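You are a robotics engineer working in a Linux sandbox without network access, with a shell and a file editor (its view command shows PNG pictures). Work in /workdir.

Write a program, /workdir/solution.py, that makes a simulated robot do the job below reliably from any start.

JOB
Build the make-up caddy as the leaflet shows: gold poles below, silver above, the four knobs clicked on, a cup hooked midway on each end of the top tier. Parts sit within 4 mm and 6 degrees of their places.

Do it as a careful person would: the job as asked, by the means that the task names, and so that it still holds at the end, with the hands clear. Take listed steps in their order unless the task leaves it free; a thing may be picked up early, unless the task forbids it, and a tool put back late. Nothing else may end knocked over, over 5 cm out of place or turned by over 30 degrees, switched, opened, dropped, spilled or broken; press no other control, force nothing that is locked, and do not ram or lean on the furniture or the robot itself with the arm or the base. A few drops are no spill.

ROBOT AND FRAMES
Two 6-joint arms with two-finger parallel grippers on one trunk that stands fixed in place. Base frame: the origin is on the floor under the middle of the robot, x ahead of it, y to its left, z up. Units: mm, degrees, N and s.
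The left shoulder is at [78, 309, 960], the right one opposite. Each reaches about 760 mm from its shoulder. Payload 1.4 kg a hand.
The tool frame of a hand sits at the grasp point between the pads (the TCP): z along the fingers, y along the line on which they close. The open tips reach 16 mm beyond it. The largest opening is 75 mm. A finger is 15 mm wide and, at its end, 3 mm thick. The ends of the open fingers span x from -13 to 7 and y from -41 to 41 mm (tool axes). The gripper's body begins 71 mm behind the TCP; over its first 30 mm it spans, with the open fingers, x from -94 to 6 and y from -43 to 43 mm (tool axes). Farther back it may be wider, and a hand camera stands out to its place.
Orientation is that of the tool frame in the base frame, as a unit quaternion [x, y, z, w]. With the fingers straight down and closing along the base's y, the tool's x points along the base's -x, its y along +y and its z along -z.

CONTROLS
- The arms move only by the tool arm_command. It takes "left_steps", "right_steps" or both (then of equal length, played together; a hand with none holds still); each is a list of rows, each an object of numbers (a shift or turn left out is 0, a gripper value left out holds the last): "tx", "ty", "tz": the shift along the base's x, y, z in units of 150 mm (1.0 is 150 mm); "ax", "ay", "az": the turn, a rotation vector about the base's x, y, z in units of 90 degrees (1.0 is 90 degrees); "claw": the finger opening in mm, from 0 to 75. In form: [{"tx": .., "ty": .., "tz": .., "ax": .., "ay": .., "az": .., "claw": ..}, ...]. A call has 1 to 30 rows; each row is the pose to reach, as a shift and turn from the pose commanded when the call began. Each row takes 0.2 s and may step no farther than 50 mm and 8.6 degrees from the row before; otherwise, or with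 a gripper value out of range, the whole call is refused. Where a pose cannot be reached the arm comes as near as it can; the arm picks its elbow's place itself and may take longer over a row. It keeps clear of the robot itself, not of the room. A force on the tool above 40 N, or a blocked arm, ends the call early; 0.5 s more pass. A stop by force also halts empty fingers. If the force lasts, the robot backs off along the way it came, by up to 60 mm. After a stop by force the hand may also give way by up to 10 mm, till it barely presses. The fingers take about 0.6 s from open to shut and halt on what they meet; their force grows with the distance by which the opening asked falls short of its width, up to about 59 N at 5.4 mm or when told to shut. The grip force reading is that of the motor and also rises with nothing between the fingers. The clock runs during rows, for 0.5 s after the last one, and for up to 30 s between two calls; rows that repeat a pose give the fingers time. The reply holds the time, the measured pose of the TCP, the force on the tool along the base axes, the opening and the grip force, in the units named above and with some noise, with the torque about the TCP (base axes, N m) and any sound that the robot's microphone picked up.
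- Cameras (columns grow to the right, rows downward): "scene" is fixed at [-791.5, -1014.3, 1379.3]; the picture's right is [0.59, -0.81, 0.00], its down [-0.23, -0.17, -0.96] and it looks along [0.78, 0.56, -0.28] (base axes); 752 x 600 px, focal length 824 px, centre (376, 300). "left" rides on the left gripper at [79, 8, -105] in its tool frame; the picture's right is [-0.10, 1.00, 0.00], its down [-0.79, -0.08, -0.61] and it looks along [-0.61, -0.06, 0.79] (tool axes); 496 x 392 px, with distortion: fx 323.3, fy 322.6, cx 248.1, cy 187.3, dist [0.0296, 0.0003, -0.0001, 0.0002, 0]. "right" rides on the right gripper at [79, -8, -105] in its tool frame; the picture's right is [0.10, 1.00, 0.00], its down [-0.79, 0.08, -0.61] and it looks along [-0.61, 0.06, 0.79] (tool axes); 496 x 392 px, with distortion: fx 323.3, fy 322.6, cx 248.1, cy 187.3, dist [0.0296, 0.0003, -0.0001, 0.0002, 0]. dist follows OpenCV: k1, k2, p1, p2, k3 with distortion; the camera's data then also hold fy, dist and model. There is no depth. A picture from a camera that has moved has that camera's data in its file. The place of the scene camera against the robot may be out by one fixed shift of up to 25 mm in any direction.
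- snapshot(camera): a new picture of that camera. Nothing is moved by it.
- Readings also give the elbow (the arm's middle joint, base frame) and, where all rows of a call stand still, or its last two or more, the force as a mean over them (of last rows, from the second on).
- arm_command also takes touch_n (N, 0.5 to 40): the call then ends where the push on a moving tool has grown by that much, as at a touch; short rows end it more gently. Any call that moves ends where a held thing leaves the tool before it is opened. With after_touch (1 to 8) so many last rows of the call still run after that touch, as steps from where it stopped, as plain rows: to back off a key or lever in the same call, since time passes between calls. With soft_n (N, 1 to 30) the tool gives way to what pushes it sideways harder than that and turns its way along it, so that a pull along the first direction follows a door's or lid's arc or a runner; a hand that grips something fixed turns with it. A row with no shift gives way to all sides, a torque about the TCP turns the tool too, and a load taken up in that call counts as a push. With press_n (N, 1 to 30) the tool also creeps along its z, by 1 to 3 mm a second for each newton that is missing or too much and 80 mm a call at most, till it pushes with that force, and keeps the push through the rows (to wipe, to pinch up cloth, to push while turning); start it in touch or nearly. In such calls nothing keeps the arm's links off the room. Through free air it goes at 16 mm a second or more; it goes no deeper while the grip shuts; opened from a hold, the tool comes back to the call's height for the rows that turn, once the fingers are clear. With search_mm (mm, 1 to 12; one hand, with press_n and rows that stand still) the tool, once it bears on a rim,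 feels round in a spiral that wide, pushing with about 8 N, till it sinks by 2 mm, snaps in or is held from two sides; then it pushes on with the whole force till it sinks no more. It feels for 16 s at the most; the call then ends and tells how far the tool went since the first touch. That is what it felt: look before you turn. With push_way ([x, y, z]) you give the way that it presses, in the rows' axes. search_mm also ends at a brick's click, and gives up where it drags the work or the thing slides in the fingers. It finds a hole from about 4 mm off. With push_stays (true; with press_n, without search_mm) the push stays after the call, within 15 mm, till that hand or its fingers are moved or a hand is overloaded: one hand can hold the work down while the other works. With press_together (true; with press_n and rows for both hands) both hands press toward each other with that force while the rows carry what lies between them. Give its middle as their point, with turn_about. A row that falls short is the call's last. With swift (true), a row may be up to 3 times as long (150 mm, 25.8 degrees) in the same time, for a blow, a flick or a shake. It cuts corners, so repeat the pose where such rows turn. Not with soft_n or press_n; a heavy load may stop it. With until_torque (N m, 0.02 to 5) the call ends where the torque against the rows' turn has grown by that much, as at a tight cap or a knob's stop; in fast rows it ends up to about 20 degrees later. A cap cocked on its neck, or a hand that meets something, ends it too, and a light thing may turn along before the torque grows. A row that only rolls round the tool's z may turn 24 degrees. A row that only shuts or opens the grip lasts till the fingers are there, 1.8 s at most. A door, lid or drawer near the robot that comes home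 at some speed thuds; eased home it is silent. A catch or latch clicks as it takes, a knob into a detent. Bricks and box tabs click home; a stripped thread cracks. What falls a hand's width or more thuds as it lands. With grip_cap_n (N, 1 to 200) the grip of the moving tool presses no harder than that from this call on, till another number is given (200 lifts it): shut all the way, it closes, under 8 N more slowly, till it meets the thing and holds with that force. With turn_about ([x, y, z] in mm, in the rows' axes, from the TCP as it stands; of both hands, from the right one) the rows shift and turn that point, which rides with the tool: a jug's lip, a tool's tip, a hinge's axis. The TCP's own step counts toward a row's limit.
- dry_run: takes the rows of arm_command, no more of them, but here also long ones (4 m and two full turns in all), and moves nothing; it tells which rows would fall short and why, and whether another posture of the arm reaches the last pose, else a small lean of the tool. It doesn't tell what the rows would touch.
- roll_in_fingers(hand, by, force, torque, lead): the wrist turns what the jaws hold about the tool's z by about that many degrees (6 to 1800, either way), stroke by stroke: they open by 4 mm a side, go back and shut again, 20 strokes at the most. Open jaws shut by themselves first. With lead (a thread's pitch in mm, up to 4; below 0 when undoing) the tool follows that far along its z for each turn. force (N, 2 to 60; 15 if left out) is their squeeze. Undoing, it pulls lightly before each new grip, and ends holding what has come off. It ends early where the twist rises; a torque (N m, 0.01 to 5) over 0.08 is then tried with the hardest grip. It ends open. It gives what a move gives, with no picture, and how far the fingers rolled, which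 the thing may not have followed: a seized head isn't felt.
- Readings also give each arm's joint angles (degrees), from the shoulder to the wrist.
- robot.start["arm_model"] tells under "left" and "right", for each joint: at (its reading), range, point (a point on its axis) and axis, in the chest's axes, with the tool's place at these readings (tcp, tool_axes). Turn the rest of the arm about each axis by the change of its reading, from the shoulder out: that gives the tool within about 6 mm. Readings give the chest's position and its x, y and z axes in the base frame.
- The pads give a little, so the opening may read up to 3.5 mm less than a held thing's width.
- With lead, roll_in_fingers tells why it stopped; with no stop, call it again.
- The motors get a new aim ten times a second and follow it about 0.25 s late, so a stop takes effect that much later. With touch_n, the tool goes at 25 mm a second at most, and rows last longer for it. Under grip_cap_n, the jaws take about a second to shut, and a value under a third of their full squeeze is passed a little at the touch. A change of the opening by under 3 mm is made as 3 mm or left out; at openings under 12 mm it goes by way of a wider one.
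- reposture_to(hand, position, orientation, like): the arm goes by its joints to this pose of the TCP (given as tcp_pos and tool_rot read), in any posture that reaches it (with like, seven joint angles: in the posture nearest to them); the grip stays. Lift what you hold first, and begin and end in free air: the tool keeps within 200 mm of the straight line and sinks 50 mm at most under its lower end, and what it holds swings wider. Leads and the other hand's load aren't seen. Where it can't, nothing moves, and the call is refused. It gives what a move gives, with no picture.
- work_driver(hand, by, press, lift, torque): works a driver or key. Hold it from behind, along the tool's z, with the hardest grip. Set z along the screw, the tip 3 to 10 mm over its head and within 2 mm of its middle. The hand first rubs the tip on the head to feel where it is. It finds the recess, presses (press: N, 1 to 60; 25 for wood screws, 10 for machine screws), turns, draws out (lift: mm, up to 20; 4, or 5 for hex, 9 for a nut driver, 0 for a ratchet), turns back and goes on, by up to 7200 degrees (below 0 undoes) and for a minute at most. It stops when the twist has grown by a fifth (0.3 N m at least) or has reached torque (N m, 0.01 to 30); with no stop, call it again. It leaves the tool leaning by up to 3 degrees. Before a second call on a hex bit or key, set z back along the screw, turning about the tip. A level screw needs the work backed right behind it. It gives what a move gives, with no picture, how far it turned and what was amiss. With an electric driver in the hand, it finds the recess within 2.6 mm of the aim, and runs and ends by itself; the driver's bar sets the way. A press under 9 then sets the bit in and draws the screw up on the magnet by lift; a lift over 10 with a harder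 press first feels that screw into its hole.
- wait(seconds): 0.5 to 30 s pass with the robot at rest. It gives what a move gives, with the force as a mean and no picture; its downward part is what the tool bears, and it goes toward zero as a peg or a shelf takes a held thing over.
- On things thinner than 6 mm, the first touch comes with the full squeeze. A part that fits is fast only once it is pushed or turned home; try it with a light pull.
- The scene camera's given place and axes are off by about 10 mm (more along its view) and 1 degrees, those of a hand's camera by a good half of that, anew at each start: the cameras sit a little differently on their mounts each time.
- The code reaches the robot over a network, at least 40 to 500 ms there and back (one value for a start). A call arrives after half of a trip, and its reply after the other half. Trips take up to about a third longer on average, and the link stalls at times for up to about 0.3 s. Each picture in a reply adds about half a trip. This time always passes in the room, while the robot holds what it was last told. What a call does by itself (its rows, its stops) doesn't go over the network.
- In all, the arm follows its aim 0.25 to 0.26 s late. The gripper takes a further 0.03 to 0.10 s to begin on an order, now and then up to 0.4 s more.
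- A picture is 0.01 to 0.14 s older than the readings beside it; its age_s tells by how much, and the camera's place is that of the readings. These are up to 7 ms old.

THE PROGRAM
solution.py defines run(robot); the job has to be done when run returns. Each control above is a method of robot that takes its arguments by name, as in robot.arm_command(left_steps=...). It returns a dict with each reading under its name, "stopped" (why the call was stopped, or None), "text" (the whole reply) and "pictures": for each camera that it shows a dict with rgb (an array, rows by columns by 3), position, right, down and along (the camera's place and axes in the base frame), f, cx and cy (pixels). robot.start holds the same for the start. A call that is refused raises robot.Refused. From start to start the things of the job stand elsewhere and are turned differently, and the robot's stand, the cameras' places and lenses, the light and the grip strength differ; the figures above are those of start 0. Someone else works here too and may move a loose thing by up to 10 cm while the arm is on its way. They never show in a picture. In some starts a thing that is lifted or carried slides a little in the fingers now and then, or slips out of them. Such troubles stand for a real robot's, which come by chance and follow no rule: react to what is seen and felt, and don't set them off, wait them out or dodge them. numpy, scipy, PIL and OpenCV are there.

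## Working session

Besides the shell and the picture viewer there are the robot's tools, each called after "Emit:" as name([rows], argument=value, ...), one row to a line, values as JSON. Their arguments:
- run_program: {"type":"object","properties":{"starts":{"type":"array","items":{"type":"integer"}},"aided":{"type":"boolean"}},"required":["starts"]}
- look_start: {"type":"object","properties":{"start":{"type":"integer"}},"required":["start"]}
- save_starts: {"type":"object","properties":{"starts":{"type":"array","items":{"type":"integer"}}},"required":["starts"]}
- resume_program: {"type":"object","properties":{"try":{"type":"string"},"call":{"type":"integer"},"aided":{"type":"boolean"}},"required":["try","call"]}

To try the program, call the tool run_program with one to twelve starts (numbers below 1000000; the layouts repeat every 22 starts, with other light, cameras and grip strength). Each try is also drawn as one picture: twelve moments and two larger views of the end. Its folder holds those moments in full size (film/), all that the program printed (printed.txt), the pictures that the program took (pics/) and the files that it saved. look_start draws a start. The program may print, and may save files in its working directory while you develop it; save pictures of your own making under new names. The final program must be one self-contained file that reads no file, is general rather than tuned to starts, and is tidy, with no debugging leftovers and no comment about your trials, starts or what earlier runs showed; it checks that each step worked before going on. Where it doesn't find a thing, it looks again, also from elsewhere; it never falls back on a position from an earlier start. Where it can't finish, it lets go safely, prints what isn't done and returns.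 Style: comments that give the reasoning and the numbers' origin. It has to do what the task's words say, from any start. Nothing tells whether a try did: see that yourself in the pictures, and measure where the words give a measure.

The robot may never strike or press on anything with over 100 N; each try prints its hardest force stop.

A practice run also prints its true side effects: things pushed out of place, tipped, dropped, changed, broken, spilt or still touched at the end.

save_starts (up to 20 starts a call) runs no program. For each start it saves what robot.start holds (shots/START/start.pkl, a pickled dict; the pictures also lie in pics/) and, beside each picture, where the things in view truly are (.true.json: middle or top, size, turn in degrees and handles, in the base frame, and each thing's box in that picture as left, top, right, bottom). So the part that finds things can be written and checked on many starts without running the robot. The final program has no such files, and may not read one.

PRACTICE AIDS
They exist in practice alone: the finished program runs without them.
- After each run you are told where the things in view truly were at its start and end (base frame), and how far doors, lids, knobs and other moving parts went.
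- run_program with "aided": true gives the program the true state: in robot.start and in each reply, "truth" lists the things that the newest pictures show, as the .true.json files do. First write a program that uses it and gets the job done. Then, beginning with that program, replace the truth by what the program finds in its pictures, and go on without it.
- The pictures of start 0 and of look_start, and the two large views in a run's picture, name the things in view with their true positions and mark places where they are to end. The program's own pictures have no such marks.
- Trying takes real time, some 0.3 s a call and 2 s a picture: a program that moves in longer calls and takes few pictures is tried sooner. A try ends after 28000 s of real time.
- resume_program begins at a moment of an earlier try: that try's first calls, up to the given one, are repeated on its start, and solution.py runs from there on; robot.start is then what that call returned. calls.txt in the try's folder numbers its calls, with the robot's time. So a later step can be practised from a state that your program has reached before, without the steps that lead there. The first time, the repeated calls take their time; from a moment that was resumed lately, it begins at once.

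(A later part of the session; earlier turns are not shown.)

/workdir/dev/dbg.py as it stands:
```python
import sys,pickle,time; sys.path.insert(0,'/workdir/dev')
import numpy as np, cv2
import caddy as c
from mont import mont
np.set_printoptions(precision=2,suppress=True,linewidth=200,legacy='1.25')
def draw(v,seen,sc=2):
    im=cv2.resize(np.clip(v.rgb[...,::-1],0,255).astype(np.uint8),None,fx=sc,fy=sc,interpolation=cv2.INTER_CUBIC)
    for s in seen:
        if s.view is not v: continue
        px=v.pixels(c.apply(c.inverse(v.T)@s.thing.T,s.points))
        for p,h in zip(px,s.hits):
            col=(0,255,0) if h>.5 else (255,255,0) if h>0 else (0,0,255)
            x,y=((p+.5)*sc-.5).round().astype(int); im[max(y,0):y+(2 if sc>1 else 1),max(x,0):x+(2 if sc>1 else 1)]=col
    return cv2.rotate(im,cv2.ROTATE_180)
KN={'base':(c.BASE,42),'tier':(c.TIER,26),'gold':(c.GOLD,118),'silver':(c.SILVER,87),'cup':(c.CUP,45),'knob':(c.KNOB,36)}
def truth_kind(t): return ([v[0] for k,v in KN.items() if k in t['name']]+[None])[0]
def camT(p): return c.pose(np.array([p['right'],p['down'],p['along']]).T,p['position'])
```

```bash
cd /workdir; cat dev/src/90_job.py | head -420
```

```text
# -------------------------------------------------------------------------------------- the job

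# A place in the caddy: the leaflet's step, the part's kind, which place carries it, its pose on that
# carrier, and how far it slides from first touch to home.
Place = collections.namedtuple("Place", "name step kind carrier T depth")
TRIES = 8               # for each place
TIDY_BEFORE = "base", "gold pole 1", "silver pole 1", "upper tier"      # each time, some part has made way
# How far out a cup keeps at these heights: its bottom passes well outside the tier's rim, its 6 mm slot
# comes down over the middle of the 2 mm wall, and only then does it go up against the wall.
CUP_WAY = (5, 9, 19, 25), (0, 2, 2, 9)


def caddy_places():
    """In the leaflet's order. The base will stand with its +y side away from the robot; the corners
    on that side come first, as the near poles would be in the way of the hand."""
    def corners(step, kind, carrier, z, depth):
        return [Place(f"{kind.name} {k}", step, kind, carrier, shift(*xy, z), depth) for k, xy in enumerate(CORNERS, 1)]

    gold_pin, silver_pin = GOLD_TIP - GOLD_SHOULDER, SILVER_TIP - SILVER_SHOULDER
    cup = shift(-TRAY_X - CUP_X, 0, TIER_RIM - CUP_RIM)     # against the wall, where it hangs upright
    places = [Place("base", 1, BASE, None, np.eye(4), 0),
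              *corners(2, GOLD, "base", SOCKET_FLOOR, SOCKET_TOP - SOCKET_FLOOR),
              Place("lower tier", 3, TIER, "base", shift(z=SOCKET_FLOOR + GOLD_SHOULDER), gold_pin),
              *corners(4, SILVER, "lower tier", BOSS_TOP, gold_pin - BOSS_TOP),
              Place("upper tier", 5, TIER, "lower tier", shift(z=BOSS_TOP + SILVER_SHOULDER), silver_pin),
              *corners(6, KNOB, "upper tier", BOSS_TOP, silver_pin - BOSS_TOP),
              *(Place(f"cup {k + 1}", 6, CUP, "upper tier", turn(Z, 180 * k) @ cup, CUP_RIM - LIP_END) for k in (0, 1))]
    return {place.name: place for place in places}


PLACES = caddy_places()


def pose_in_caddy(place):
    return place.T if place.carrier is None else pose_in_caddy(PLACES[place.carrier]) @ place.T


def nearest_likeness(kind, T, wanted):
    """The likeness of T that is turned most nearly like `wanted`."""
    if kind in (GOLD, SILVER, KNOB):
        M = inverse(T) @ wanted
        return T @ turn(Z, math.degrees(math.atan2(M[Y, X] - M[X, Y], M[X, X] + M[Y, Y])))
    return max(likenesses(kind, T), key=lambda L: np.trace(L[:3, :3].T @ wanted[:3, :3]))


def miss(thing, goal):
    """The step from the goal to where the thing is."""
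    return step_between(goal, nearest_likeness(thing.kind, thing.T, goal))


class Builder(Bench):
    def __init__(self, robot):
        super().__init__(robot)
        self.filled = {}                        # place name -> the part in it
        self.failures = collections.Counter()   # by place name
        self.patience, self.site = PATIENCE, None
        self.setbacks = 0                       # how often the present step has failed before
        self.picked_at = {}                     # part -> the pose from which it was last taken
        self.raked = False                      # whether a part has been drawn nearer since the last tidying

    @property
    def whim(self):
        """How much chance goes into the choices, lest a failure repeat itself."""
        return 0.02 + 0.4 * self.setbacks

    def loose(self, *kinds):
        return [part for part in self.parts if part in self.known and part not in self.filled.values()
                and (part.kind in kinds or not kinds)]

    def goal(self, place):
        return self.site if place.carrier is None else self.filled[place.carrier].T @ place.T

    def caddy_cloud(self):
        """Points on the finished caddy."""
        site = self.base.T if self.filled else self.site
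        return np.concatenate([apply(site @ pose_in_caddy(place), place.kind.skin) for place in PLACES.values()])[::2]

    def sits(self, thing, place):
        """The task allows 4 mm and 6 degrees."""
        off = miss(thing, self.goal(place))
        return norm(thing.middle - apply(self.goal(place), thing.kind.shape.middle)) < 3.5 and norm(off[3:]) < 5.5

    # ---------------------------------------------------------------------------------- handling

    def approach(self, arm, tool, height, opening):
        """Takes the hand to a height above a pose of the tool; from there it will go straight down and up."""
        self.make_room(arm, [arm.joints_for(tool)], opening)
        if not self.travel(arm, arm.joints_for(shift(z=height) @ tool), None if self.held_by(arm) else opening):
            raise Trouble(f"there is no free way for the {arm.name} arm")
        arm.opening, arm.way_up = opening, tool[Z, 3] + height

    def rise(self, arm):
        self.servo(arm, shift(z=arm.way_up - arm.T[Z, 3]) @ arm.T, 4)
        arm.way_up = None

    def pick(self, move):
        arm, thing, grasp = move.arm, move.thing, move.grasp
        if thing.parent is arm:
            return

        def start():
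            return nearest_likeness(thing.kind, thing.T, move.start) @ grasp.swing

        self.approach(arm, start() @ grasp.T, HOVER[thing.kind], grasp.opening)
        thing.loosen((1.5, 1.5, 0.2), (0.3, 0.3, 1.5))
        for height, tolerance in ((22, 2), (0, 0.9)):
            self.look([arm], thing, least=max(GONE, 0.45 - 0.08 * self.setbacks))
            self.suspect = thing.middle
            note("  pick", thing.kind.name, miss(thing, move.start))
            if norm(miss(thing, move.start)[:3]) > 8:
                raise Trouble(f"the {thing.kind.name} has moved")
            self.servo(arm, shift(z=height) @ start() @ grasp.T, tolerance, 2 if height else 8)
        note("  at", step_between(arm.T, start() @ grasp.T), arm.force)
        if norm(step_between(arm.T, start() @ grasp.T)[:3]) > 5:
            raise Trouble(f"the hand does not get down to the {thing.kind.name}")
        self.grip(arm, 0, 20 if grasp.width > 40 else 200)         # gently across the thin cup
        note("  width", arm.width, grasp.width)
        if not max(0.8, grasp.width - 4) < arm.width < grasp.width + 3:
            raise Trouble(f"the grip missed the {thing.kind.name}")
        self.suspect, self.picked_at[thing] = None, thing.T
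        held = inverse(arm.T) @ start()
        held[Y, 3] -= (held @ grasp.T)[Y, 3]                        # the jaws have centred it
        thing.put(arm, arm.T @ held, (1.5, 0.5, 1.5), (1.5, 3, 1.5), arm.T @ shift(z=8))
        down = arm.T
        self.rise(arm)
        if thing.kind not in (BASE, TIER):
            self.look([arm], thing)
        elif self.settle([self.view(arm)], [thing])[thing] < 0.4:       # better put back than dropped on the way
            arm.way_up = arm.T[Z, 3]
            self.servo(arm, down, 3)
            self.lose(thing)
            raise Trouble(f"the {thing.kind.name} hangs badly in the fingers")
        note("  held", untwist(thing.guess.T @ grasp.T), arm.width)

    def check_hold(self, move):
        """A part that has slid or swivelled in the fingers may need another plan."""
        thing, space = move.thing, self.space(without=move.thing)
        if grasp_costs(move.arm, space, thing.kind, [present_grasp(thing)], move.goal[None], slack=SLACK) == np.inf:
            raise Trouble(f"the {thing.kind.name} has shifted in the fingers")

    def release(self, arm, parent, T, *doubt):
        self.held_by(arm).put(parent, T, *doubt)
        self.grip(arm, arm.opening)
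        self.rise(arm)

    def steer(self, arm, T, ahead):
        """Moves the command by the step from the real tool to T, and on by another step."""
        step = ahead + step_between(arm.reading, arm.reading_for(T))
        arm.sent = stepped(arm.sent, step)
        self.shift_by(arm, step, 3)
        note("  push", step_between(T, arm.T), arm.T[Z, 3], arm.force, arm.reading[Z, 3] - arm.sent[Z, 3], self.heard)

    def lower(self, arm, tool, height, lowest):
        """Goes down a line in steps till the held part bears. Gives the force that it then bears with.
        Friction alone accounts for about 3 N in the force reading and 4 mm of lag."""
        arm.sent, idle = arm.reading, arm.force[Z]
        while arm.force[Z] - idle < 4.5 and arm.reading[Z, 3] - arm.sent[Z, 3] < 8 and height() > lowest:
            self.steer(arm, tool(height()), np.array([0, 0, -5, 0, 0, 0]))
        return arm.force[Z] - idle

    def ease(self, arm, T):
        """Takes the load off by sending the command back the way it came, to where the tool is at T."""
        back = step_between(arm.sent, arm.reading_for(T))
        count = math.ceil(max(norm(back[:3]) / 8, norm(back[3:]) / 3))
        self.command(arm, [stepped(arm.sent, back * (k + 1) / count) for k in range(count)], origin=arm.sent)

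    def set_down(self, move):
        arm, thing = move.arm, move.thing

        def tool(height):
            return shift(z=height) @ move.goal @ inverse(thing.guess.T)

        self.check_hold(move)
        self.approach(arm, tool(0), HOVER[thing.kind], move.grasp.opening)
        self.shake(thing, 1.5)
        seen = self.settle([self.view(arm)], [thing])[thing] > GONE
        self.check_hold(move)
        if seen:
            self.servo(arm, tool(8), 1.5)
            self.shake(thing, 0.5)
            self.settle([self.view(arm)], [thing])
        self.lower(arm, tool, lambda: miss(thing, move.goal)[Z], 0.5)
        note("  down", miss(thing, move.goal), arm.force)
        self.release(arm, self.mat, move.goal, (3, 3, 0.3), (0.5, 0.5, 8))
        self.look([arm], thing)
        note("  rests", miss(thing, move.goal))

    def rake(self, move, thing):
        """Draws a part that lies too far out toward the shoulder, with the foot of the held pole. The pole
        leans as little as its reach allows, lest it wedge the part. Where the part ends up is seen later."""
        arm, pole, space = move.arm, move.thing, self.space(without=thing)
        inward, points = unit((shoulder(arm.side) - thing.middle) * [1, 1, 0]), apply(thing.T, thing.kind.skin)
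        # The foot comes down 9 mm beyond the part, and passes 5 mm above what that lies on.
        foot = thing.middle + inward * (((points - thing.middle) @ inward).min() - POLE_RADIUS - 9)
        foot[Z] = points[:, Z].min() + 5
        stroke = np.arange(15, 91, 15)[:, None] * inward
        ahead = points[::20] + stroke[:, None]
        stroke = stroke[np.minimum.accumulate((space.distance(ahead, 0.0) > 5) & (space.height(ahead) > -3)).all(1)]
        lean, spin = grid(range(0, 26, 5), range(0, 360, 10))
        poses = shift(*foot) @ turn(Z, math.degrees(math.atan2(inward[Y], inward[X]))) @ turn(Y, lean) @ turn(Z, spin)
        costs = lean / 6 + sum(grasp_costs(arm, space, pole.kind, [present_grasp(pole)], shift(*step) @ poses)[:, 0]
                               for step in (np.zeros(3), *stroke[-1:]))
        note("  rake", thing.middle, len(stroke), costs.min(), lean[costs.argmin()], spin[costs.argmin()])
        if costs.min() == np.inf or len(stroke) < 2:
            return
        start, believed = poses[costs.argmin()], thing.middle
        self.approach(arm, start @ inverse(pole.guess.T), HOVER[pole.kind], move.grasp.opening)
        self.shake(pole, 1.5)
        thing.loosen((1.5, 1.5, 0.2), (0.3, 0.3, 1.5))
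        self.look([arm], pole, thing)
        if norm(thing.middle - believed) > 12:
            raise Trouble(f"the {thing.kind.name} has moved")
        tool = shift(*thing.middle - believed) @ start @ inverse(pole.guess.T)
        self.lose(thing)
        self.raked = True
        for step in (np.zeros(3), *stroke):
            if not self.servo(arm, shift(*step) @ tool, 2, 3):
                break
            note("  stroke", step_between(shift(*step) @ tool, arm.T), arm.force)
        self.rise(arm)

    def watch(self, move, place, stay):
        """Sends the free hand to where it sees the joint from the side, clear of the worker's way down.
        `stay` is what it is worth to spare it the journey."""
        worker, watcher, tool = move.arm, self.other(move.arm), move.goal @ inverse(move.thing.guess.T)
        # A press sends the command some 45 mm beyond the tool, and the robot keeps the arms apart there, too.
        way = worker.joints_for(shift(z=[0, HOVER[place.kind], -45 if place.kind is KNOB else -15]) @ tool)
        big = place.kind is TIER
        target = apply(move.goal, [[0, 0, 15 if big else place.depth + (25 if place.kind is CUP else 4)]])
        space = self.space().plus(*(arm_cloud(worker, q, move.grasp.opening, self.load(worker)) for q in way))
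        q, cameras = viewpoints(watcher, space, target, (230, 330) if big else (150, 320), (-5, 50))
        q, cameras = np.r_[q, [watcher.q]], np.r_[cameras, [watcher.T @ watcher.mount.T]]
        seen = apply(inverse(cameras), target)[:, 0]
        toward, own = cameras[:, :3, 3] - target, (tool @ worker.mount.T)[:3, 3] - target[0]
        crossing = abs(cross(unit(toward * [1, 1, 0]), unit(own * [1, 1, 0]))[:, Z])
        free = line_of_sight(self.space().plus(arm_cloud(worker, way[0], worker.width)), cameras, target, 16)[:, 0]
        shown = watcher.lens.shows(watcher.lens.pixels(seen), seen[:, Z]) & (abs(unit(seen)[:, X]) < 0.3)
        crowded = self.space(around=worker).clearance(watcher, q, 75) < 15      # the worker would have to make room
        merit = (crossing - norm(toward) / 300 - abs(unit(toward)[:, Z] - 0.5) - norm((q - watcher.q) * SWING) / 4000
                 + 2 * free + 3 * shown - 0.4 * crowded + RANDOM.uniform(0, self.whim / 3, len(q)))
        merit[-1] += stay - 9 * (space.clearance(watcher, watcher.q, watcher.width) < 15)
        note("  watch", merit.max() - 5, len(q), toward[merit.argmax()], crowded[merit.argmax()])
        for k in np.argsort(-merit)[:3]:
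            if k == len(q) - 1 or self.travel(watcher, q[k], 75, polite=worker.way_up is None):
                break

    def look_at_joint(self, move, place):
        """One camera cannot tell depth, so the watcher goes elsewhere if it makes out too little."""
        watcher = self.other(move.arm)
        for again in range(3):
            if again:
                self.watch(move, place, -2)
            self.look(self.arms, move.thing, self.filled[place.carrier])
            theirs = [s for s in self.seen if s.view.chain[-1] is watcher.mount]
            on_part = math.prod(agreement(theirs, move.thing))      # how many points lie on edges
            on_caddy = math.prod(agreement(theirs, *self.riders(self.base)))
            note("    watched", on_part, on_caddy)
            if (on_part > 6 and on_caddy > 15) or self.setbacks >= TRIES / 2:
                return
        raise Trouble(f"the {watcher.name} hand finds no view of the {place.kind.name}")

    def push_home(self, arm, place, tool, height):
        """Lowers the held part till it bears, and presses a knob on till it snaps. Gives whether that
        worked. Under load the soft wrist would drag the light caddy sideways, so each step also steers
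        back onto the line, and in the end the command goes back the way it came."""
        self.heard = ""
        newtons = self.lower(arm, tool, height, -6)
        home, bearing = -6 < height() < max(3.5, place.depth / 3), height() + FLEX * newtons
        if home and place.kind is KNOB:
            for newtons in [5] + [3] * 10:              # it takes about 14 N; the task names 30 at the most
                if not self.snapped() and arm.force[Z] < 30 and height() > -30 * FLEX - 4:
                    self.steer(arm, tool(height()), arm.lead_for(newtons))
            home, bearing = self.snapped(), bearing - 1.5
        self.ease(arm, tool(bearing))
        note("  eased", miss(self.held_by(arm), self.goal(place)), arm.force, home, self.heard)
        return home

    def snapped(self):
        return max(self.heard.rfind("snap"), self.heard.rfind("click")) > self.heard.rfind("pop")

    def line_up(self, move, place, tool, goal):
        """Steers the held part to 3 mm short of its first touch. Gives whether it met nothing on the way."""
        for gap in (12, 3, 3, 3):
            if not self.servo(move.arm, tool(place.depth + gap), 0.8 if gap < 5 else 2):
                return False
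            self.shake(move.thing, 0.4)
            believed = miss(move.thing, goal())
            self.look_at_joint(move, place)
            note("  gap", gap, miss(move.thing, goal()), miss(move.thing, goal()) - believed)
            if gap < 5 and norm(miss(move.thing, goal()) - believed) < 1:
                break
        return self.servo(move.arm, tool(place.depth + 3), 0.8, 6)

    def insert(self, move, place):
        arm, thing, carrier = move.arm, move.thing, self.filled[place.carrier]
        both, aside, hover = [arm, self.other(arm)], np.zeros(2), max(HOVER[thing.kind], place.depth + 18)

        def goal():
            return nearest_likeness(place.kind, self.goal(place), move.goal)

        def height():
            return miss(thing, goal())[Z]

        def tool(z):
            out = np.interp(z, *CUP_WAY) if place.kind is CUP else 0
            return shift(*aside * (z > place.depth - 4), z) @ goal() @ shift(-out) @ inverse(thing.guess.T)

        self.check_hold(move)
        self.watch(move, place, 0.1)
        self.shake(self.base, 1)
        self.look(both[1:], carrier)
        self.approach(arm, shift(z=-hover) @ tool(hover), hover, move.grasp.opening)
        for attempt in range(4):
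            self.shake(thing, 1.5 + attempt)
            self.look(both, thing, carrier)
            self.check_hold(move)
            note("  hover", untwist(thing.guess.T @ move.grasp.T))
            if self.line_up(move, place, tool, goal) and self.push_home(arm, place, tool, height):
                break
            note("  missed", miss(thing, goal()), arm.force)
            self.servo(arm, shift(z=max(place.depth + 14 - height(), 12)) @ arm.T, 3)
            self.shake(self.base, 1)
            if norm(arm.force) > BUMP:      # up here it can only be the watcher that is in the way
                self.go_home(both[1])
            aside = 1.2 * attempt * unit(RANDOM.normal(size=2))     # in case the pictures mislead
        else:
            raise Trouble(f"the {thing.kind.name} does not go home")
        self.release(arm, carrier, goal(), 1.5, 2.5)
        self.shake(self.base, 1)
        if place.kind is KNOB and self.snapped():       # pulling at it now would lift the tier
            self.seat(thing, place)
        self.look(both, thing)
        note("  seated", miss(thing, goal()), self.heard)
        if not thing.seated:
            if place.kind is KNOB or not self.sits(thing, place):
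                raise Trouble(f"the {thing.kind.name} does not sit right")
            self.seat(thing, place)

    def seat(self, thing, place):
        """The fits hold a part more exactly than a picture can tell; only a cup has play."""
        carrier = self.filled[place.carrier]
        thing.put(carrier, *((thing.T, 1, 1.5) if place.kind is CUP else (self.goal(place), 0.4, 0.4)))
        thing.seated, self.filled[place.name] = True, thing

    # ---------------------------------------------------------------------------------- planning

    def resting_spots(self, thing, space, count=90):
        """Free places on the mat, the roomiest of many random ones. A tier may hang over the edge."""
        kind, rest = thing.kind, resting_poses(thing.kind)[thing.kind in (GOLD, SILVER)]
        x, y, yaw = (RANDOM.uniform(-limit, limit, 2000) for limit in (MAT_X, MAT_Y, 180))
        spots = self.mat.T @ shift(x, y) @ turn(Z, yaw) @ rest
        spots = spots[spots[:, X, 3] < 580 + kind.shape.radius]
        points = apply(spots, kind.skin[::len(kind.skin) // 100])
        spare = 35 if kind is TIER else -3
        on_mat = (abs(apply(inverse(self.mat.T), points)[..., :2]) < [MAT_X + spare, MAT_Y + spare]).all((1, 2))
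        room = space.distance(points[on_mat], 15.0).min(1) + 15
        for tray in self.known:         # a flat part could lie inside a tray without being near its skin
            if tray.kind in (BASE, TIER) and tray is not thing:
                room[box_distance(spots[on_mat, :3, 3], tray.T, (TRAY_X, TRAY_Y, 50)) < 0] = 0
        order = np.argsort(-np.minimum(room, 25 if kind is TIER else 40), kind="stable")    # more room is of no use
        return spots[on_mat][order[:min(count, (room > 12).sum())]]

    def stopover(self, thing, goal):
        """The best move that puts a thing down somewhere, to be taken anew."""
        space = self.space(without=thing)
        later = space if thing is self.base else space.plus(self.caddy_cloud())
        spots = self.resting_spots(thing, later)
        if not len(spots):
            return Move(np.inf, thing, None, None, None, None)
        move = detour(self.arms, ways_to_hold(self.arms, thing, space, self.whim, True), thing, goal, spots, space,
                      later if thing.kind in (KNOB, CUP) else space)
        return last_resort(thing, spots, space) if move.cost == np.inf and thing.parent in self.arms else move

    def put_aside(self, move):
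        note(" detour", move.cost, move.arm and move.arm.name, move.arm and move.goal[:3, 3])
        if move.cost == np.inf:
            self.suspect = None if move.thing.parent in self.arms else move.thing.middle
            raise Trouble(f"no grasp brings the {move.thing.kind.name} to its place")
        self.pick(move)
        self.set_down(move)

    def fetch(self, things, goal, afresh):
        """Picks up the handiest of the things in a grasp that reaches the goal, if need be after stopovers.
        One that is in a hand already goes first; `afresh` has it put down and taken anew."""
        for thing in things:
            if thing.parent in self.arms:
                things = [thing]
                if afresh:
                    self.put_aside(self.stopover(thing, goal))
        for _ in range(4):
            moves = []
            for thing in things:
                space = self.space(without=thing)
                moves.append(direct_move(ways_to_hold(self.arms, thing, space, self.whim), thing, goal, space))
            move = min(moves, key=lambda m: (m.cost, norm(m.thing.middle - goal[:3, 3])))
            note(" direct", [m.cost for m in moves], move.arm.name)
            stop = self.stopover(move.thing, goal) if move.cost > 6 else move      # 6: within mm of a limit
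            if move.cost < stop.cost + 1:
                self.pick(move)
                return move
            self.put_aside(stop)
            things = [move.thing]
        raise Trouble(f"no grasp brings the {things[0].kind.name} to its place")

    def choose_site(self):
        """Where the caddy is to stand: across the robot's front, near enough for both arms, its feet
        on the mat, clear of poles, pegs and tiers, and with few small parts to clear away."""
        x, y = grid(np.arange(-100, 100, 5), np.arange(-60, 61, 5))
        sites = self.mat.T @ shift(x, y) @ turn(Z, -90)
        costs = abs(sites[:, X, 3] - 430) / 40 + abs(sites[:, Y, 3]) / 40
        feet = np.array([[x, y, 4] for x, y in CORNERS])
        for thing in self.known[1:]:
            points = apply(inverse(sites), apply(thing.T, thing.kind.skin[::len(thing.kind.skin) // 40 + 1]))
            if thing.kind is PEG:
                costs += 20 * (norm(points[:, :, None] - feet).min((1, 2)) < 14)
            elif thing is not self.base and thing.parent not in self.arms:
                gap = norm(np.maximum(abs(points[..., :2]) - [TRAY_X, TRAY_Y], 0)).min(1)
                costs += 0.4 * (gap < 40) if thing.kind in (KNOB, CUP) else 20 * (gap < 8) + np.exp(-gap / 15)
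        self.site = sites[costs.argmin()]
        note("site", self.site[:3, 3], costs.min())
```

```bash
cd /workdir; cat dev/src/90_job.py | sed -n '420,700p'; cat dev/t63.py; cat dev/t60.py; cat dev/t62.py
```

```text
        note("site", self.site[:3, 3], costs.min())

    def too_far(self, thing):
        """Whether a part lies so far out that even on a bare table a hand would be at its very limits."""
        if min(norm((thing.middle - shoulder(side))[:2]) for side in SIDES.values()) < 650:
            return False
        ways = ways_to_hold(self.arms, thing, Space(self.mat.T, [], self.floor), makeshift=True)
        return min(costs.min() for _, _, costs, _, _ in ways) > 5

    def tidy(self):
        """Takes away the small parts that lie on the site, and those that the caddy would put out of reach."""
        caddy = self.caddy_cloud()
        for thing in sorted(self.loose(CUP, KNOB), key=lambda thing: thing.parent not in self.arms):
            ways = ways_to_hold(self.arms, thing, self.space(without=thing).plus(caddy))
            cost = min(costs.min() for _, _, costs, _, _ in ways)
            gap = box_distance(thing.middle, self.site, (TRAY_X, TRAY_Y, 50)) - thing.kind.shape.radius
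            under = not self.filled and gap < 15
            note("prepare", thing.kind.name, thing.middle, under, cost)
            if under or cost > 4 or thing.parent in self.arms:
                goals = [self.site @ pose_in_caddy(place) for place in PLACES.values() if place.kind is thing.kind]
                move = self.stopover(thing, min(goals, key=lambda T: norm(T[:3, 3] - thing.middle)))
                if under or move.cost < np.inf:
                    self.put_aside(move)

    def fill(self, place):
        note("==", place.name)
        if not self.loose(place.kind):
            self.search(None)
        if not self.loose(place.kind):
            raise Trouble(f"no {place.kind.name} is to be found", PATIENCE / 6)
        if not any(thing.parent in self.arms for thing in self.loose(place.kind)):
            if place.kind is BASE:
                self.choose_site()
            if (place.name in TIDY_BEFORE or self.raked) and self.setbacks < TRIES / 2:
                self.tidy()
                self.raked = False
        # Under the press a knob slides in the pads and the wrist gives, so the fingers need room below.
        goal = self.goal(place) @ shift(z=-2.5 * (place.kind is KNOB))
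        move = self.fetch(self.loose(place.kind), goal, self.setbacks % 3 == 2)
        if place.kind in (GOLD, SILVER) and not self.setbacks:
            for thing in filter(self.too_far, self.loose(KNOB, CUP)):
                self.rake(move, thing)
        if place.kind is not BASE:
            return self.insert(move, place)
        self.set_down(move)
        off = miss(self.base, self.site)
        if norm(off[:3]) > 12 or norm(off[3:5]) > 2:
            raise Trouble("the base does not stand right")
        self.base.put(self.mat, nearest_likeness(BASE, self.base.T, self.site), (1, 1, 0.3), (0.2, 0.2, 0.5))
        self.filled[place.name] = self.base

    # -------------------------------------------------------------------------- checks and rescue

    def refind_caddy(self, views, area):
        """A caddy that has been shifted is found again by its topmost tray."""
        tray = [thing for thing in self.filled.values() if thing.kind in (BASE, TIER)][-1]
        if self.settle(views, [tray])[tray] < 0.45:
            rest = [thing for thing in self.known if not thing.rides_on(self.base)]
            starts = rough_poses(views, tray.kind, area, tray.T[Z, 3], rest, 2)
            for T in itertools.islice(self.find(tray.kind, views, starts, rest), 1):
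                x, y, _, _, _, yaw = step_between(tray.T, nearest_likeness(tray.kind, T, tray.T))
                moved = stepped(self.base.T, np.array([x, y, 0, 0, 0, yaw]))
                self.base.put(self.mat, moved, (3, 3, 0.5), (0.3, 0.3, 2))
                if len(self.filled) == 1:
                    self.filled.clear()

    def review(self, views, things):
        """Makes sure of the things. A part of the last step that sits badly becomes loose again, and a
        loose one that the pictures leave in doubt becomes missing. Gives the merits."""
        top = max((PLACES[name].step for name in self.filled), default=0)
        for thing in things:
            thing.loosen(*((1, 1.5) if thing.seated else (0.5, 0.5)))
        places, merits = {thing: PLACES[name] for name, thing in self.filled.items()}, self.settle(views, things)
        for thing, merit in merits.items():
            place = places.get(thing)
            note("  review", thing.kind.name, merit, place and miss(thing, self.goal(place)))
            if place and place.step == top and (merit < GONE or place.kind is CUP and not self.sits(thing, place)):
                thing.seated, place = False, None
                del self.filled[places[thing].name]
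            if not place and (merit < 0.49 or thing.kind is CUP):       # a cup fits fairly well any way round
                self.lose(thing)
        return merits

    def search(self, around):
        """Looks round a place where something was amiss, and all over the table if parts are still missing."""
        count, area = len(self.belief.guesses), self.ground(20, around, 170)
        things = [thing for thing in self.parts if thing in self.known and thing.parent not in self.arms
                  and (around is None or norm((thing.middle - around)[:2]) < 130 + thing.kind.shape.radius)]
        spots = np.concatenate([self.ground(35, around, 170)] + [thing.middle + 15 * BALL[:2] for thing in things])
        views = self.tour(spots, 12 if around is None else 6, (260, 420))
        if self.filled and self.base in things:
            self.refind_caddy(views, area)
        merits = self.review(views, things)
        hints = []
        for thing in self.missing():        # it may have dropped back where it came from, or into a place nearby
            goals = [self.goal(place) for place in PLACES.values() if place.kind is thing.kind
                     and place.carrier in self.filled and place.name not in self.filled]
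            poses = [T for T in goals if norm((T[:3, 3] - thing.middle)[:2]) < 60] + [thing.T]
            hints += [(thing.kind, T) for T in poses + ([self.picked_at[thing]] if thing in self.picked_at else [])]
        self.find_missing(views, area, hints)
        # Where nothing better has turned up, a doubtful pose is kept after all.
        self.known += [thing for thing in self.missing() if merits.get(thing, 0) > GONE + 0.1]
        self.belief.forget_from(count)
        self.suspect = None
        if self.missing() and around is not None:
            self.search(None)

    def recover(self):
        """After trouble: the hands come up, and what is in doubt is looked at."""
        for arm in self.arms:
            if arm.way_up is not None:
                if not self.held_by(arm):
                    self.grip(arm, arm.opening)
                self.rise(arm)
        if self.suspect is None:
            return
        # A part that fails again and again may be a chance match, so it has to stand up to rivals all over the table.
        doubted = [thing for thing in self.loose() if self.setbacks in (2, 4, 6) and thing.parent not in self.arms
                   and norm(thing.middle - self.suspect) < 1]
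        for thing in doubted:
            self.lose(thing)
        self.search(None if doubted else self.suspect)

    def inspect(self):
        """Looks at the caddy from all round."""
        count, things = len(self.belief.guesses), list(self.filled.values())
        spots = np.concatenate([thing.middle + 10 * BALL[:2] for thing in things if thing.kind not in (BASE, TIER)])
        self.shake(self.base, 1)
        self.review(self.tour(spots, 4, (230, 330)), things)
        self.belief.forget_from(count)

    def next_place(self):
        """The first open place of the leaflet's current step that has not been given up."""
        places = [place for place in PLACES.values() if place.name not in self.filled]
        places = [place for place in places if place.step == places[0].step and self.failures[place.name] < TRIES]
        return places[0] if places and self.patience > 0 else None

    def attempt(self, name, action):
        self.setbacks = self.failures[name]
        try:
            self.recover()
            action()
        except (Trouble, self.robot.Refused, ValueError, cv2.error) as trouble:     # the last two: unusable pictures
            print(f"{name}: {trouble}")
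            note("TROUBLE", name, trouble)
            self.failures[name] += 1
            self.patience -= getattr(trouble, "weight", 1)

    def build(self):
        while self.floor > self.mat.T[Z, 3] and self.patience > 0:
            self.attempt("survey", self.survey)
        for _ in range(3):
            while place := self.next_place():
                self.attempt(place.name, lambda: self.next_place() is place and self.fill(place))
            if len(self.filled) > 1 and self.patience > 0:
                self.attempt("inspection", self.inspect)
            if not self.next_place():
                break

    def finish(self):
        """Puts down what a hand still holds and takes the hands clear."""
        for arm, _ in itertools.product(self.arms, range(3)):
            self.suspect = None
            if thing := self.held_by(arm):
                self.attempt("letting go", lambda: self.put_aside(self.stopover(thing, thing.T)))
        for arm in self.arms:
            self.suspect = None
            self.attempt("leaving", lambda: self.travel(arm, self.homes[arm]))


def run(robot):
    builder = Builder(robot)
    builder.build()
    builder.finish()
    undone = [name for name in PLACES if name not in builder.filled]
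    print("Not done: " + ", ".join(undone) if undone else "The caddy is built.")
from runner import *
import glob,re
c.note=lambda *w:None
from scipy.spatial import cKDTree
rows=[]
for d in sorted(glob.glob('/workdir/runs/01[6-9]_start*')+glob.glob('/workdir/runs/02*')):
    step=None; last=None; first=True; F=0
    for l in open(d+'/log.txt'):
        w=l.split()
        if len(w)<3: continue
        if w[2]=='==': step=w[3]
        if step!='knob': continue
        if w[2]=='held': first=True
        if w[2]=='gap': last=int(w[0]); F=0
        if w[2]=='push': F=max(F,float(re.findall(r'\[(.*?)\]',l)[1].split()[2]))
        if w[2]=='eased':
            try: b,views,things=load(d+'/lk/%04d.pkl'%last)
            except Exception as e: print(d,last,e); continue
            k=things[0]; arm=k.parent; tier=things[1]
            goal=min((tier.T@p.T for p in c.PLACES.values() if p.kind is c.KNOB),key=lambda T:c.norm(T[:3,3]-k.T[:3,3]))
            goal=c.nearest_likeness(c.KNOB,goal,k.T); tool=goal@c.inverse(k.guess.T)
            # how far can the hand sink before a finger meets the tier
            pts=np.concatenate([c.apply(tool@c.shift(y=s*19.1/2),c.FINGERS[s].skin) for s in(1,-1)])
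            tree=cKDTree(c.apply(tier.T,c.TIER.skin)); room=next((z for z in np.arange(-5,15,0.5) if tree.query(pts-[0,0,z],distance_upper_bound=3)[0].min()<1.3),15)
            ball=c.apply(k.guess.T,np.array([0,0,c.BALL_HEIGHT]))
            balls=c.ball_centres(arm,arm.joints_for(tool),arm.opening); gap=b.space(without=k).distance(*balls).min()
            e=re.findall(r'\[(.*?)\]',l)[0].split()[2]
            print(d[-11:],w[0],arm.name[0],'first' if first else 'again','snap' if 'snap' in l else '----','F %.0f'%F,'eased',e,'room %.1f'%room,'gap %.1f'%gap,'tilt %.0f'%np.degrees(np.arccos(-tool[2,2])),'xup %.1f'%tool[2,0],'ball',fmt(ball),flush=True)
            first=False
"""offline survey data: cache(run) -> pickled (builder, views before the mat fit)"""
import os,sys,glob,json,pickle,time,re
sys.path.insert(0,'/workdir/dev')
from runner import *
from scipy.spatial.transform import Rotation
c.note=lambda *w:None
def pic(f):
    p=json.load(open(f[:-4]+'.json')); p['rgb']=cv2.imread(f)[...,::-1].copy(); return p
class Rob:
    Refused=RuntimeError
    def __init__(s,d):
        s.start={}
        for n in('left','right'):
            p=pic(d+'/pics/000_%s.png'%n); cam=c.pose(np.transpose([p['right'],p['down'],p['along']]),p['position']); T=cam@c.inverse(c.camera_mount(c.SIDES[n]))
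            s.start.update({n+'_tool_rot':Rotation.from_matrix(T[:3,:3]).as_quat(),n+'_tcp_pos':T[:3,3],n+'_gripper_width':74.9,n+'_ft_force':[0,0,0]})
    def snapshot(s,camera): return {'pictures':{camera:s.p}}
def data(run):
    d='/workdir/runs/'+run; f='/workdir/tmp/cal60_%s.pkl'%run
    fs=sorted(x for x in glob.glob(d+'/pics/*.png') if 'scene' not in x and '/000_' not in x)
    if not os.path.exists(f):
        r=Rob(d); b=c.Builder(r); out=[]
        nl=sum(' fingers ' in l for l in open(d+'/log.txt').readlines()[:8])
        if nl!=2: return None
        for k,arm in enumerate(b.arms):
            pictures={}
            for x,w in zip(fs[2*k:2*k+2],(20.,74.9)):
                r.p=pic(x); pictures[w]=b.picture(arm)
            arm.balance=c.white_balance([r.p])
            res=[c.fit_fingers(arm,pictures,o) for o in np.r_[np.zeros((1,3)),7*np.eye(3),-7*np.eye(3)]]
            out.append((arm.balance,)+max(res,key=lambda x:x[0])[1:])
        pickle.dump(out,open(f,'wb'))
    return d,fs[4:20],pickle.load(open(f,'rb'))
def make(dat,extra=None):
    """extra: {arm name: joint errors added to the readings}"""
    d,fs,cal=dat; r=Rob(d); b=c.Builder(r); views=[]
    for arm,(bal,m,cov) in zip(b.arms,cal): arm.balance=bal; arm.mount.reset(m,cov)
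    for x in fs:
        arm=b.arms['right' in x.split('/')[-1]]; r.p=p=pic(x)
        if extra is not None:
            cam=c.pose(np.transpose([p['right'],p['down'],p['along']]),p['position']); M=c.camera_mount(arm.side)
            cam=c.forward(arm.side,c.backward(arm.side,cam@c.inverse(M))+extra[arm.name])@M
            p['right'],p['down'],p['along']=cam[:3,:3].T; p['position']=cam[:3,3]
        views.append(b.view(arm,own_slop=True))
    return b,views
RUNS=sorted(x.split('/')[-1] for x in glob.glob('/workdir/runs/01[5-9]_start*')+glob.glob('/workdir/runs/02*_start*'))
if __name__=='__main__':
    for run in RUNS[int(sys.argv[1])::2]:
        t=time.process_time(); x=data(run); print(run,x is not None,time.process_time()-t,flush=True)
from t61 import *
old=c.Sighting.strength
def gated(self,rise,level,shows_as):
    s=old(self,rise,level,shows_as)
    if self.thing.kind is c.MAT:
        ins=np.maximum(level-rise/2,0)+8
        s=s*np.clip(np.log(ins[...,1]/ins[...,0])/GATE,0.1,1)
    return s
GATE=0.2
rng=np.random.default_rng(int(sys.argv[1])); sc=float(sys.argv[2])
for run in RUNS:
    dat=data(run)
    if not dat: continue
    extra={n:rng.normal(size=6)*sc*np.array([.4,.4,.5,3,1.5,2]) for n in('left','right')}
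    out=[]
    for f in (old,gated):
        c.Sighting.strength=f
        b,views=make(dat,extra); seen=base(b,views)
        out.append([c.agreement([s for s in seen if s.view.chain[-1] is a.mount],*b.known)[0] for a in b.arms])
    print(run,fmt(out),fmt([c.untwist(a.stand.T)[0] for a in b.arms]),fmt([a.offsets[3:] for a in b.arms]),'BAD-old'*int(min(out[0])<.62),'BAD-new'*int(min(out[1])<.62),flush=True)
```

```bash
cd /workdir; cat dev/runner.py; cat dev/build.py; cat dev/fake.py | head -80; ls dev
```

```text
"""dev runner: logs, overlays, checkpoints"""
import os; os.environ['OMP_NUM_THREADS']='1'; os.environ['OPENBLAS_NUM_THREADS']='1'
import resource,sys,pickle,time,traceback,shutil,importlib.util
import numpy as np, cv2
cv2.setNumThreads(1)
sys.path.insert(0,'/workdir/dev')
import caddy as c
from dbg import draw,mont,truth_kind
def fmt(w):
    if isinstance(w,(float,np.floating)): return '%.2f'%w
    if isinstance(w,np.ndarray): return '['+' '.join('%.1f'%x for x in w.ravel())+']'
    if isinstance(w,(list,tuple)): return '('+' '.join(fmt(x) for x in w)+')'
    return str(w)
class Proxy:
    def __init__(s,robot,calls=0):
        s.r=robot; s.start=robot.start; s.Refused=robot.Refused; s.calls=calls; s.t=robot.start.get('time_s',0); s.truth=None; s.stops=0; s.cl=open('calls.log','w',buffering=1); s.last=robot.start
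    def __getattr__(s,name):
        def f(**k):
            r=getattr(s.r,name)(**k); s.calls+=1; s.t=r.get('time_s',s.t); s.truth=r.get('truth',s.truth)
            if name!='snapshot':
                s.last=r; h='left' if 'left_steps' in k or k.get('hand')=='left' else 'right'; rows=k.get(h+'_steps',[{}])
                print(s.calls,s.t,name,h,len(rows),fmt(np.array([rows[-1].get(a,0)*(150 if a[0]=='t' else 90) for a in('tx','ty','tz','ax','ay','az')])),rows[-1].get('claw',''),{a:b for a,b in k.items() if 'steps' not in a} or '',r.get(h+'_tcp_pos'),'F',r.get(h+'_ft_force'),'w',r.get(h+'_gripper_width'),r.get(h+'_grasp_force'),r.get('stopped') or '',[l for l in r['text'].split('\n') if 'sound' in l.lower() or 'heard' in l.lower()] or '',file=s.cl)
                s.stops+=bool(r.get('stopped'))
                if r.get('stopped') or any('sound' in a for a in r): print(r['text'][:1500],file=open('stops.log','a'))
            return r
        return f
KINDS={k.name:k for k in vars(c).values() if isinstance(k,c.Kind)}
class P(pickle.Pickler):
    def persistent_id(s,o):
        if isinstance(o,c.Kind): return o.name
        if isinstance(o,Proxy): return 'robot'
    def reducer_override(s,o):
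        return (c.View,o.args) if isinstance(o,c.View) and hasattr(o,'args') and o.args[2] is o.chain and not getattr(s,'plain',0) else NotImplemented
class U(pickle.Unpickler):
    def persistent_load(s,n): return s.robot if n=='robot' else KINDS[n]
def load(path,robot=None):
    u=U(open(path,'rb')); u.robot=robot; return u.load()
def setup(robot,resume=None):
    calls=int(resume.split('_')[-1][:-4]) if resume else 0
    R=Proxy(robot,calls); log=open('log.txt','w',buffering=1); os.makedirs('ov',exist_ok=True); os.makedirs('ck',exist_ok=True)
    c.note=lambda *w: print('%d %.0f'%(R.calls,R.t),*map(fmt,w),file=log)
    shutil.copy('/workdir/dev/caddy.py','caddy_used.py')
    fit=c.fit
    def fit2(belief,views,things,wanted,*a,**k):
        seen=fit(belief,views,things,wanted,*a,**k)
        if belief is b.belief and 0<len(views)<=3:
            cv2.imwrite('ov/%04d.jpg'%R.calls,mont([draw(v,seen,2) for v in views],len(views)),[1,88])
        return seen
    c.fit=fit2
    b=load(resume,R) if resume else c.Builder(R)
    return b,R
def checkpoint(b,R,name):
    P(open('ck/%s_%d.pkl'%(name.replace(' ',''),R.calls),'wb')).dump(b)
def tshort(t): return '%s %s y%d t%d'%(t['name'].split()[-1] if 'pole' not in t['name'] else t['name'].split()[1],fmt(np.array(t['centre'])).replace('.0',''),t.get('yaw',0),t.get('tilt',0))
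def whole(robot,resume=None,until=None,max_t=2400,max_cpu=700,max_fail=12,max_stops=2,dump=True):
    """the whole job with logs and checkpoints"""
    b,R=setup(robot,resume); rec=open('rec.pkl','wb'); B=c.Builder; attempt,settle,survey=B.attempt,B.settle,B.survey
    os.makedirs('lk',exist_ok=True); init=c.View.__init__
    def init2(v,picture,balance,chain,blocks): init(v,picture,balance,chain,blocks); v.args=picture,balance,chain,blocks
    c.View.__init__=init2
    def settle2(s,views,things):
        if dump: seen,s.seen=s.seen,[]; P(open('lk/%04d.pkl'%R.calls,'wb')).dump((s,views,things)); s.seen=seen
        m=settle(s,views,things)
        pickle.dump(dict(call=R.calls,t=R.t,truth=R.truth,known=[(x.kind.name,x.T,x.parent in s.arms) for x in s.known],merits=[(x.kind.name,v) for x,v in m.items()],arms=[(a.T,a.reading,a.offsets) for a in s.arms]),rec); rec.flush()
        return m
    def attempt2(s,name,action):
        n=sum(s.failures.values()); attempt(s,name,action)
        R.snapshot(camera='scene')
        if R.truth: print(R.calls,name,'|',' | '.join(tshort(t) for t in R.truth),file=open('truth.log','a'))
        c.note('done',name,'cpu',time.process_time(),'rss',resource.getrusage(0).ru_maxrss//1024); checkpoint(s,R,name)
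        if until==name and n==sum(s.failures.values()): raise KeyboardInterrupt
    B.attempt,B.settle=attempt2,settle2
    t0=R.t; note=c.note
    def note2(*w):
        note(*w)
        if R.t-t0>max_t or time.process_time()>max_cpu or sum(b.failures.values())>max_fail or R.stops>=max_stops: note('LIMIT'); print('limit'); c.note=note; raise KeyboardInterrupt
    c.note=note2
    c.print=lambda *w:None
    try:
        b.build(); b.finish()
    except KeyboardInterrupt: pass
    except Exception: c.note(traceback.format_exc()); print(traceback.format_exc()[-300:])
    print('filled',len(b.filled),dict(b.failures),'t %.0f'%R.t)
import glob,sys,re
s='\n\n'.join(open(f).read().rstrip('\n')+'\n' for f in sorted(glob.glob('/workdir/dev/src/*.py')))
open('/workdir/dev/caddy.py','w').write(s)
f=s.replace('def note(*words):\n    print(*words)\n\n\n','')
f=re.sub(r'^ *note\(.*\n','',f,flags=re.M)
compile(f,'final','exec'); assert 'note(' not in f
open('/workdir/dev/final.py','w').write(f)
long=[i+1 for i,l in enumerate(f.split('\n')) if len(l)>120]
if long: print('long lines in final.py',long)
if 'final' in sys.argv: open('/workdir/solution.py','w').write(f)
"""kinematic stand-in for planning tests: no pictures, things stay as believed"""
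from runner import *
from caddy import *
import caddy
class Fake:
    Refused=ValueError
    def __init__(s):
        s.T={h:shift(270,440*d,985)@DOWN for h,d in SIDES.items()}; s.w={h:75 for h in SIDES}; s.t=0; s.n=0; s.start=s.reply(); s.gw=0
    def reply(s):
        r=dict(stopped=None,text='',time_s=s.t)
        for h,T in s.T.items(): r.update({h+'_tcp_pos':T[:3,3],h+'_tool_rot':Rotation.from_matrix(T[:3,:3]).as_quat(),h+'_gripper_width':s.w[h],h+'_ft_force':[0,0,0]})
        return r
    def dry_run(s,**k): return dict(text='')
    def arm_command(s,left_steps=None,right_steps=None,**k):
        for h,rows in (('left',left_steps),('right',right_steps)):
            if rows:
                assert len(rows)<=30
                T0=P0=s.T[h]
                for r in rows:
                    T=stepped(T0,np.array([r[a] for a in('tx','ty','tz','ax','ay','az')])*[150,150,150,90,90,90]); d=step_between(P0,T); P0=T
                    assert norm(d[:3])<=50 and norm(d[3:])<=8.6,d
                    s.w[h]=r.get('claw',s.w[h]) or s.gw
                s.T[h]=T; s.t+=.9+.2*len(rows); s.n+=1
        return s.reply()
LAY=pickle.load(open('/workdir/tmp/layouts.pkl','rb'))
def truth_pose(t):
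    k=truth_kind(t); x,y,z=t['centre']
    floor=754 if z-{BASE:21,TIER:13,CUP:22,KNOB:10}.get(k,0)>749 else 745
    if k is KNOB: return k,shift(x,y,floor)@turn(Z,t['yaw']-90)@resting_poses(k)[0]
    if k is CUP: return k,shift(x,y,floor)@turn(Z,t['yaw']+90)@resting_poses(k)[-1 if t['tilt']>60 else 0]
    return k,shift(x,y,754)@turn(Z,t['yaw'])
def builder(n,mod=None):
    F=Fake(); b=Builder(F); L=LAY[int(n)%100]; b.floor=745; rng=np.random.default_rng(int(n))
    g=np.array([t['centre'][:2] for t in L if 'gold' in t['name']]); s=np.array([t['centre'][:2] for t in L if 'silver' in t['name']])
    m=[t for t in L if 'board' in t['name']]
    if m: yaw=(m[0]['yaw']+180)%180-90; b.mat.guess.T=shift(*m[0]['centre'][:2],754)@turn(Z,yaw)@shift(-5)
    else: d=g.mean(0)-s.mean(0); b.mat.guess.T=shift(*(g.mean(0)+s.mean(0))/2,754)@turn(Z,np.degrees(np.arctan2(-d[0],d[1])))@shift(115)
    for t in L:
        if truth_kind(t) in(BASE,TIER,CUP,KNOB) and (int(n)<100 or truth_kind(t) in (BASE,TIER)):
            k,T=truth_pose(t); p=next(p for p in b.missing() if p.kind is k); p.put(b.mat,T,0,0); b.known.append(p)
    for p in b.missing():
        for _ in range(3000):
            T=b.mat.T@shift(rng.uniform(-165,165),rng.uniform(-370,370))@turn(Z,rng.uniform(0,360))@resting_poses(p.kind)[0]; pts=apply(T,p.kind.skin[::10])
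            if b.space().distance(pts,0.).min()>14 and all(cv2.pointPolygonTest(cv2.convexHull(apply(o.T,o.kind.shape.points)[:,:2].astype(np.float32)),tuple(T[:2,3]),False)<0 for o in b.known[1:]): break
        p.put(b.mat,T,0,0); b.known.append(p)
    for a in b.arms: a.mount.T=inverse(SHORTER)@a.mount.T; a.lens=View(dict(rgb=np.zeros((392,496,3),np.float32),f=323.3,fy=322.6,cx=248.1,cy=187.3,dist=[.03]),np.float32(1),[a.mount],[x for l,x in arm_blocks(a.side,75) if l==6])
    b.look=b.view=b.look_at_joint=lambda *a,**k:None; b.settle=lambda v,t:{x:1 for x in t}; b.survey=b.inspect=lambda:None
    def search(a): b.suspect=None
    b.search=search
    def push(arm,place,tool,height): b.servo(arm,tool(0),0); b.heard='snap'; return True
    b.push_home=push
    def pick(m,p=b.pick): F.gw=m.grasp.width; p(m)
    b.pick=pick
    return b,F
if __name__=='__main__':
  v='-v' in sys.argv
  for n in [a for a in sys.argv[1:] if a!='-v']:
    b,F=builder(n); print('#',n,b.mat.T[:2,3].round(),end=' '); t0=time.process_time(); rec=[]
    def note(*w):
        rec.append(w)
        if v and w[0].strip() in('site','prepare','direct','detour','==','watch'): print(*map(fmt,w),end='\n' if w[0] in('site','  watch') else ' ')
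    caddy.note=note
    b.build(); b.finish()
    print('site',b.site[:2,3].round(),'filled',len(b.filled),'fail',dict(b.failures),'detours',sum(w[0]==' detour' for w in rec),'worst direct',fmt(sorted([min(w[1]) for w in rec if w[0]==' direct' and min(w[1])<99])[-3:]),'watch',fmt(sorted(w[1] for w in rec if w[0]=='  watch')[:3]),'time %.0f cpu %.0f'%(F.t,time.process_time()-t0),flush=True)
__pycache__
ba.py
build.py
caddy.py
crop.py
dbg.py
e1.py
e2.py
e3.py
e30.py
e31.py
e32.py
e33.py
e34.py
e4.py
ed.py
fake.py
final.py
lg.py
lib0.py
mont.py
runner.py
sim.py
src
summ.py
t1.py
t10.py
t11.py
t12.py
t13.py
t14.py
t15.py
t16.py
t17.py
t18.py
t19.py
t2.py
t20.py
t21.py
t22.py
t23.py
t24.py
t25.py
t26.py
t3.py
t30.py
t31.py
t32.py
t33.py
t34.py
t35.py
t36.py
t37.py
t38.py
t39.py
t4.py
t40.py
t41.py
t42.py
t43.py
t5.py
t50.py
t51.py
t52.py
t53.py
t54.py
t55.py
t56.py
t57.py
t6.py
t60.py
t61.py
t62.py
t63.py
t7.py
t8.py
t9.py
top.py
vis0.py
```

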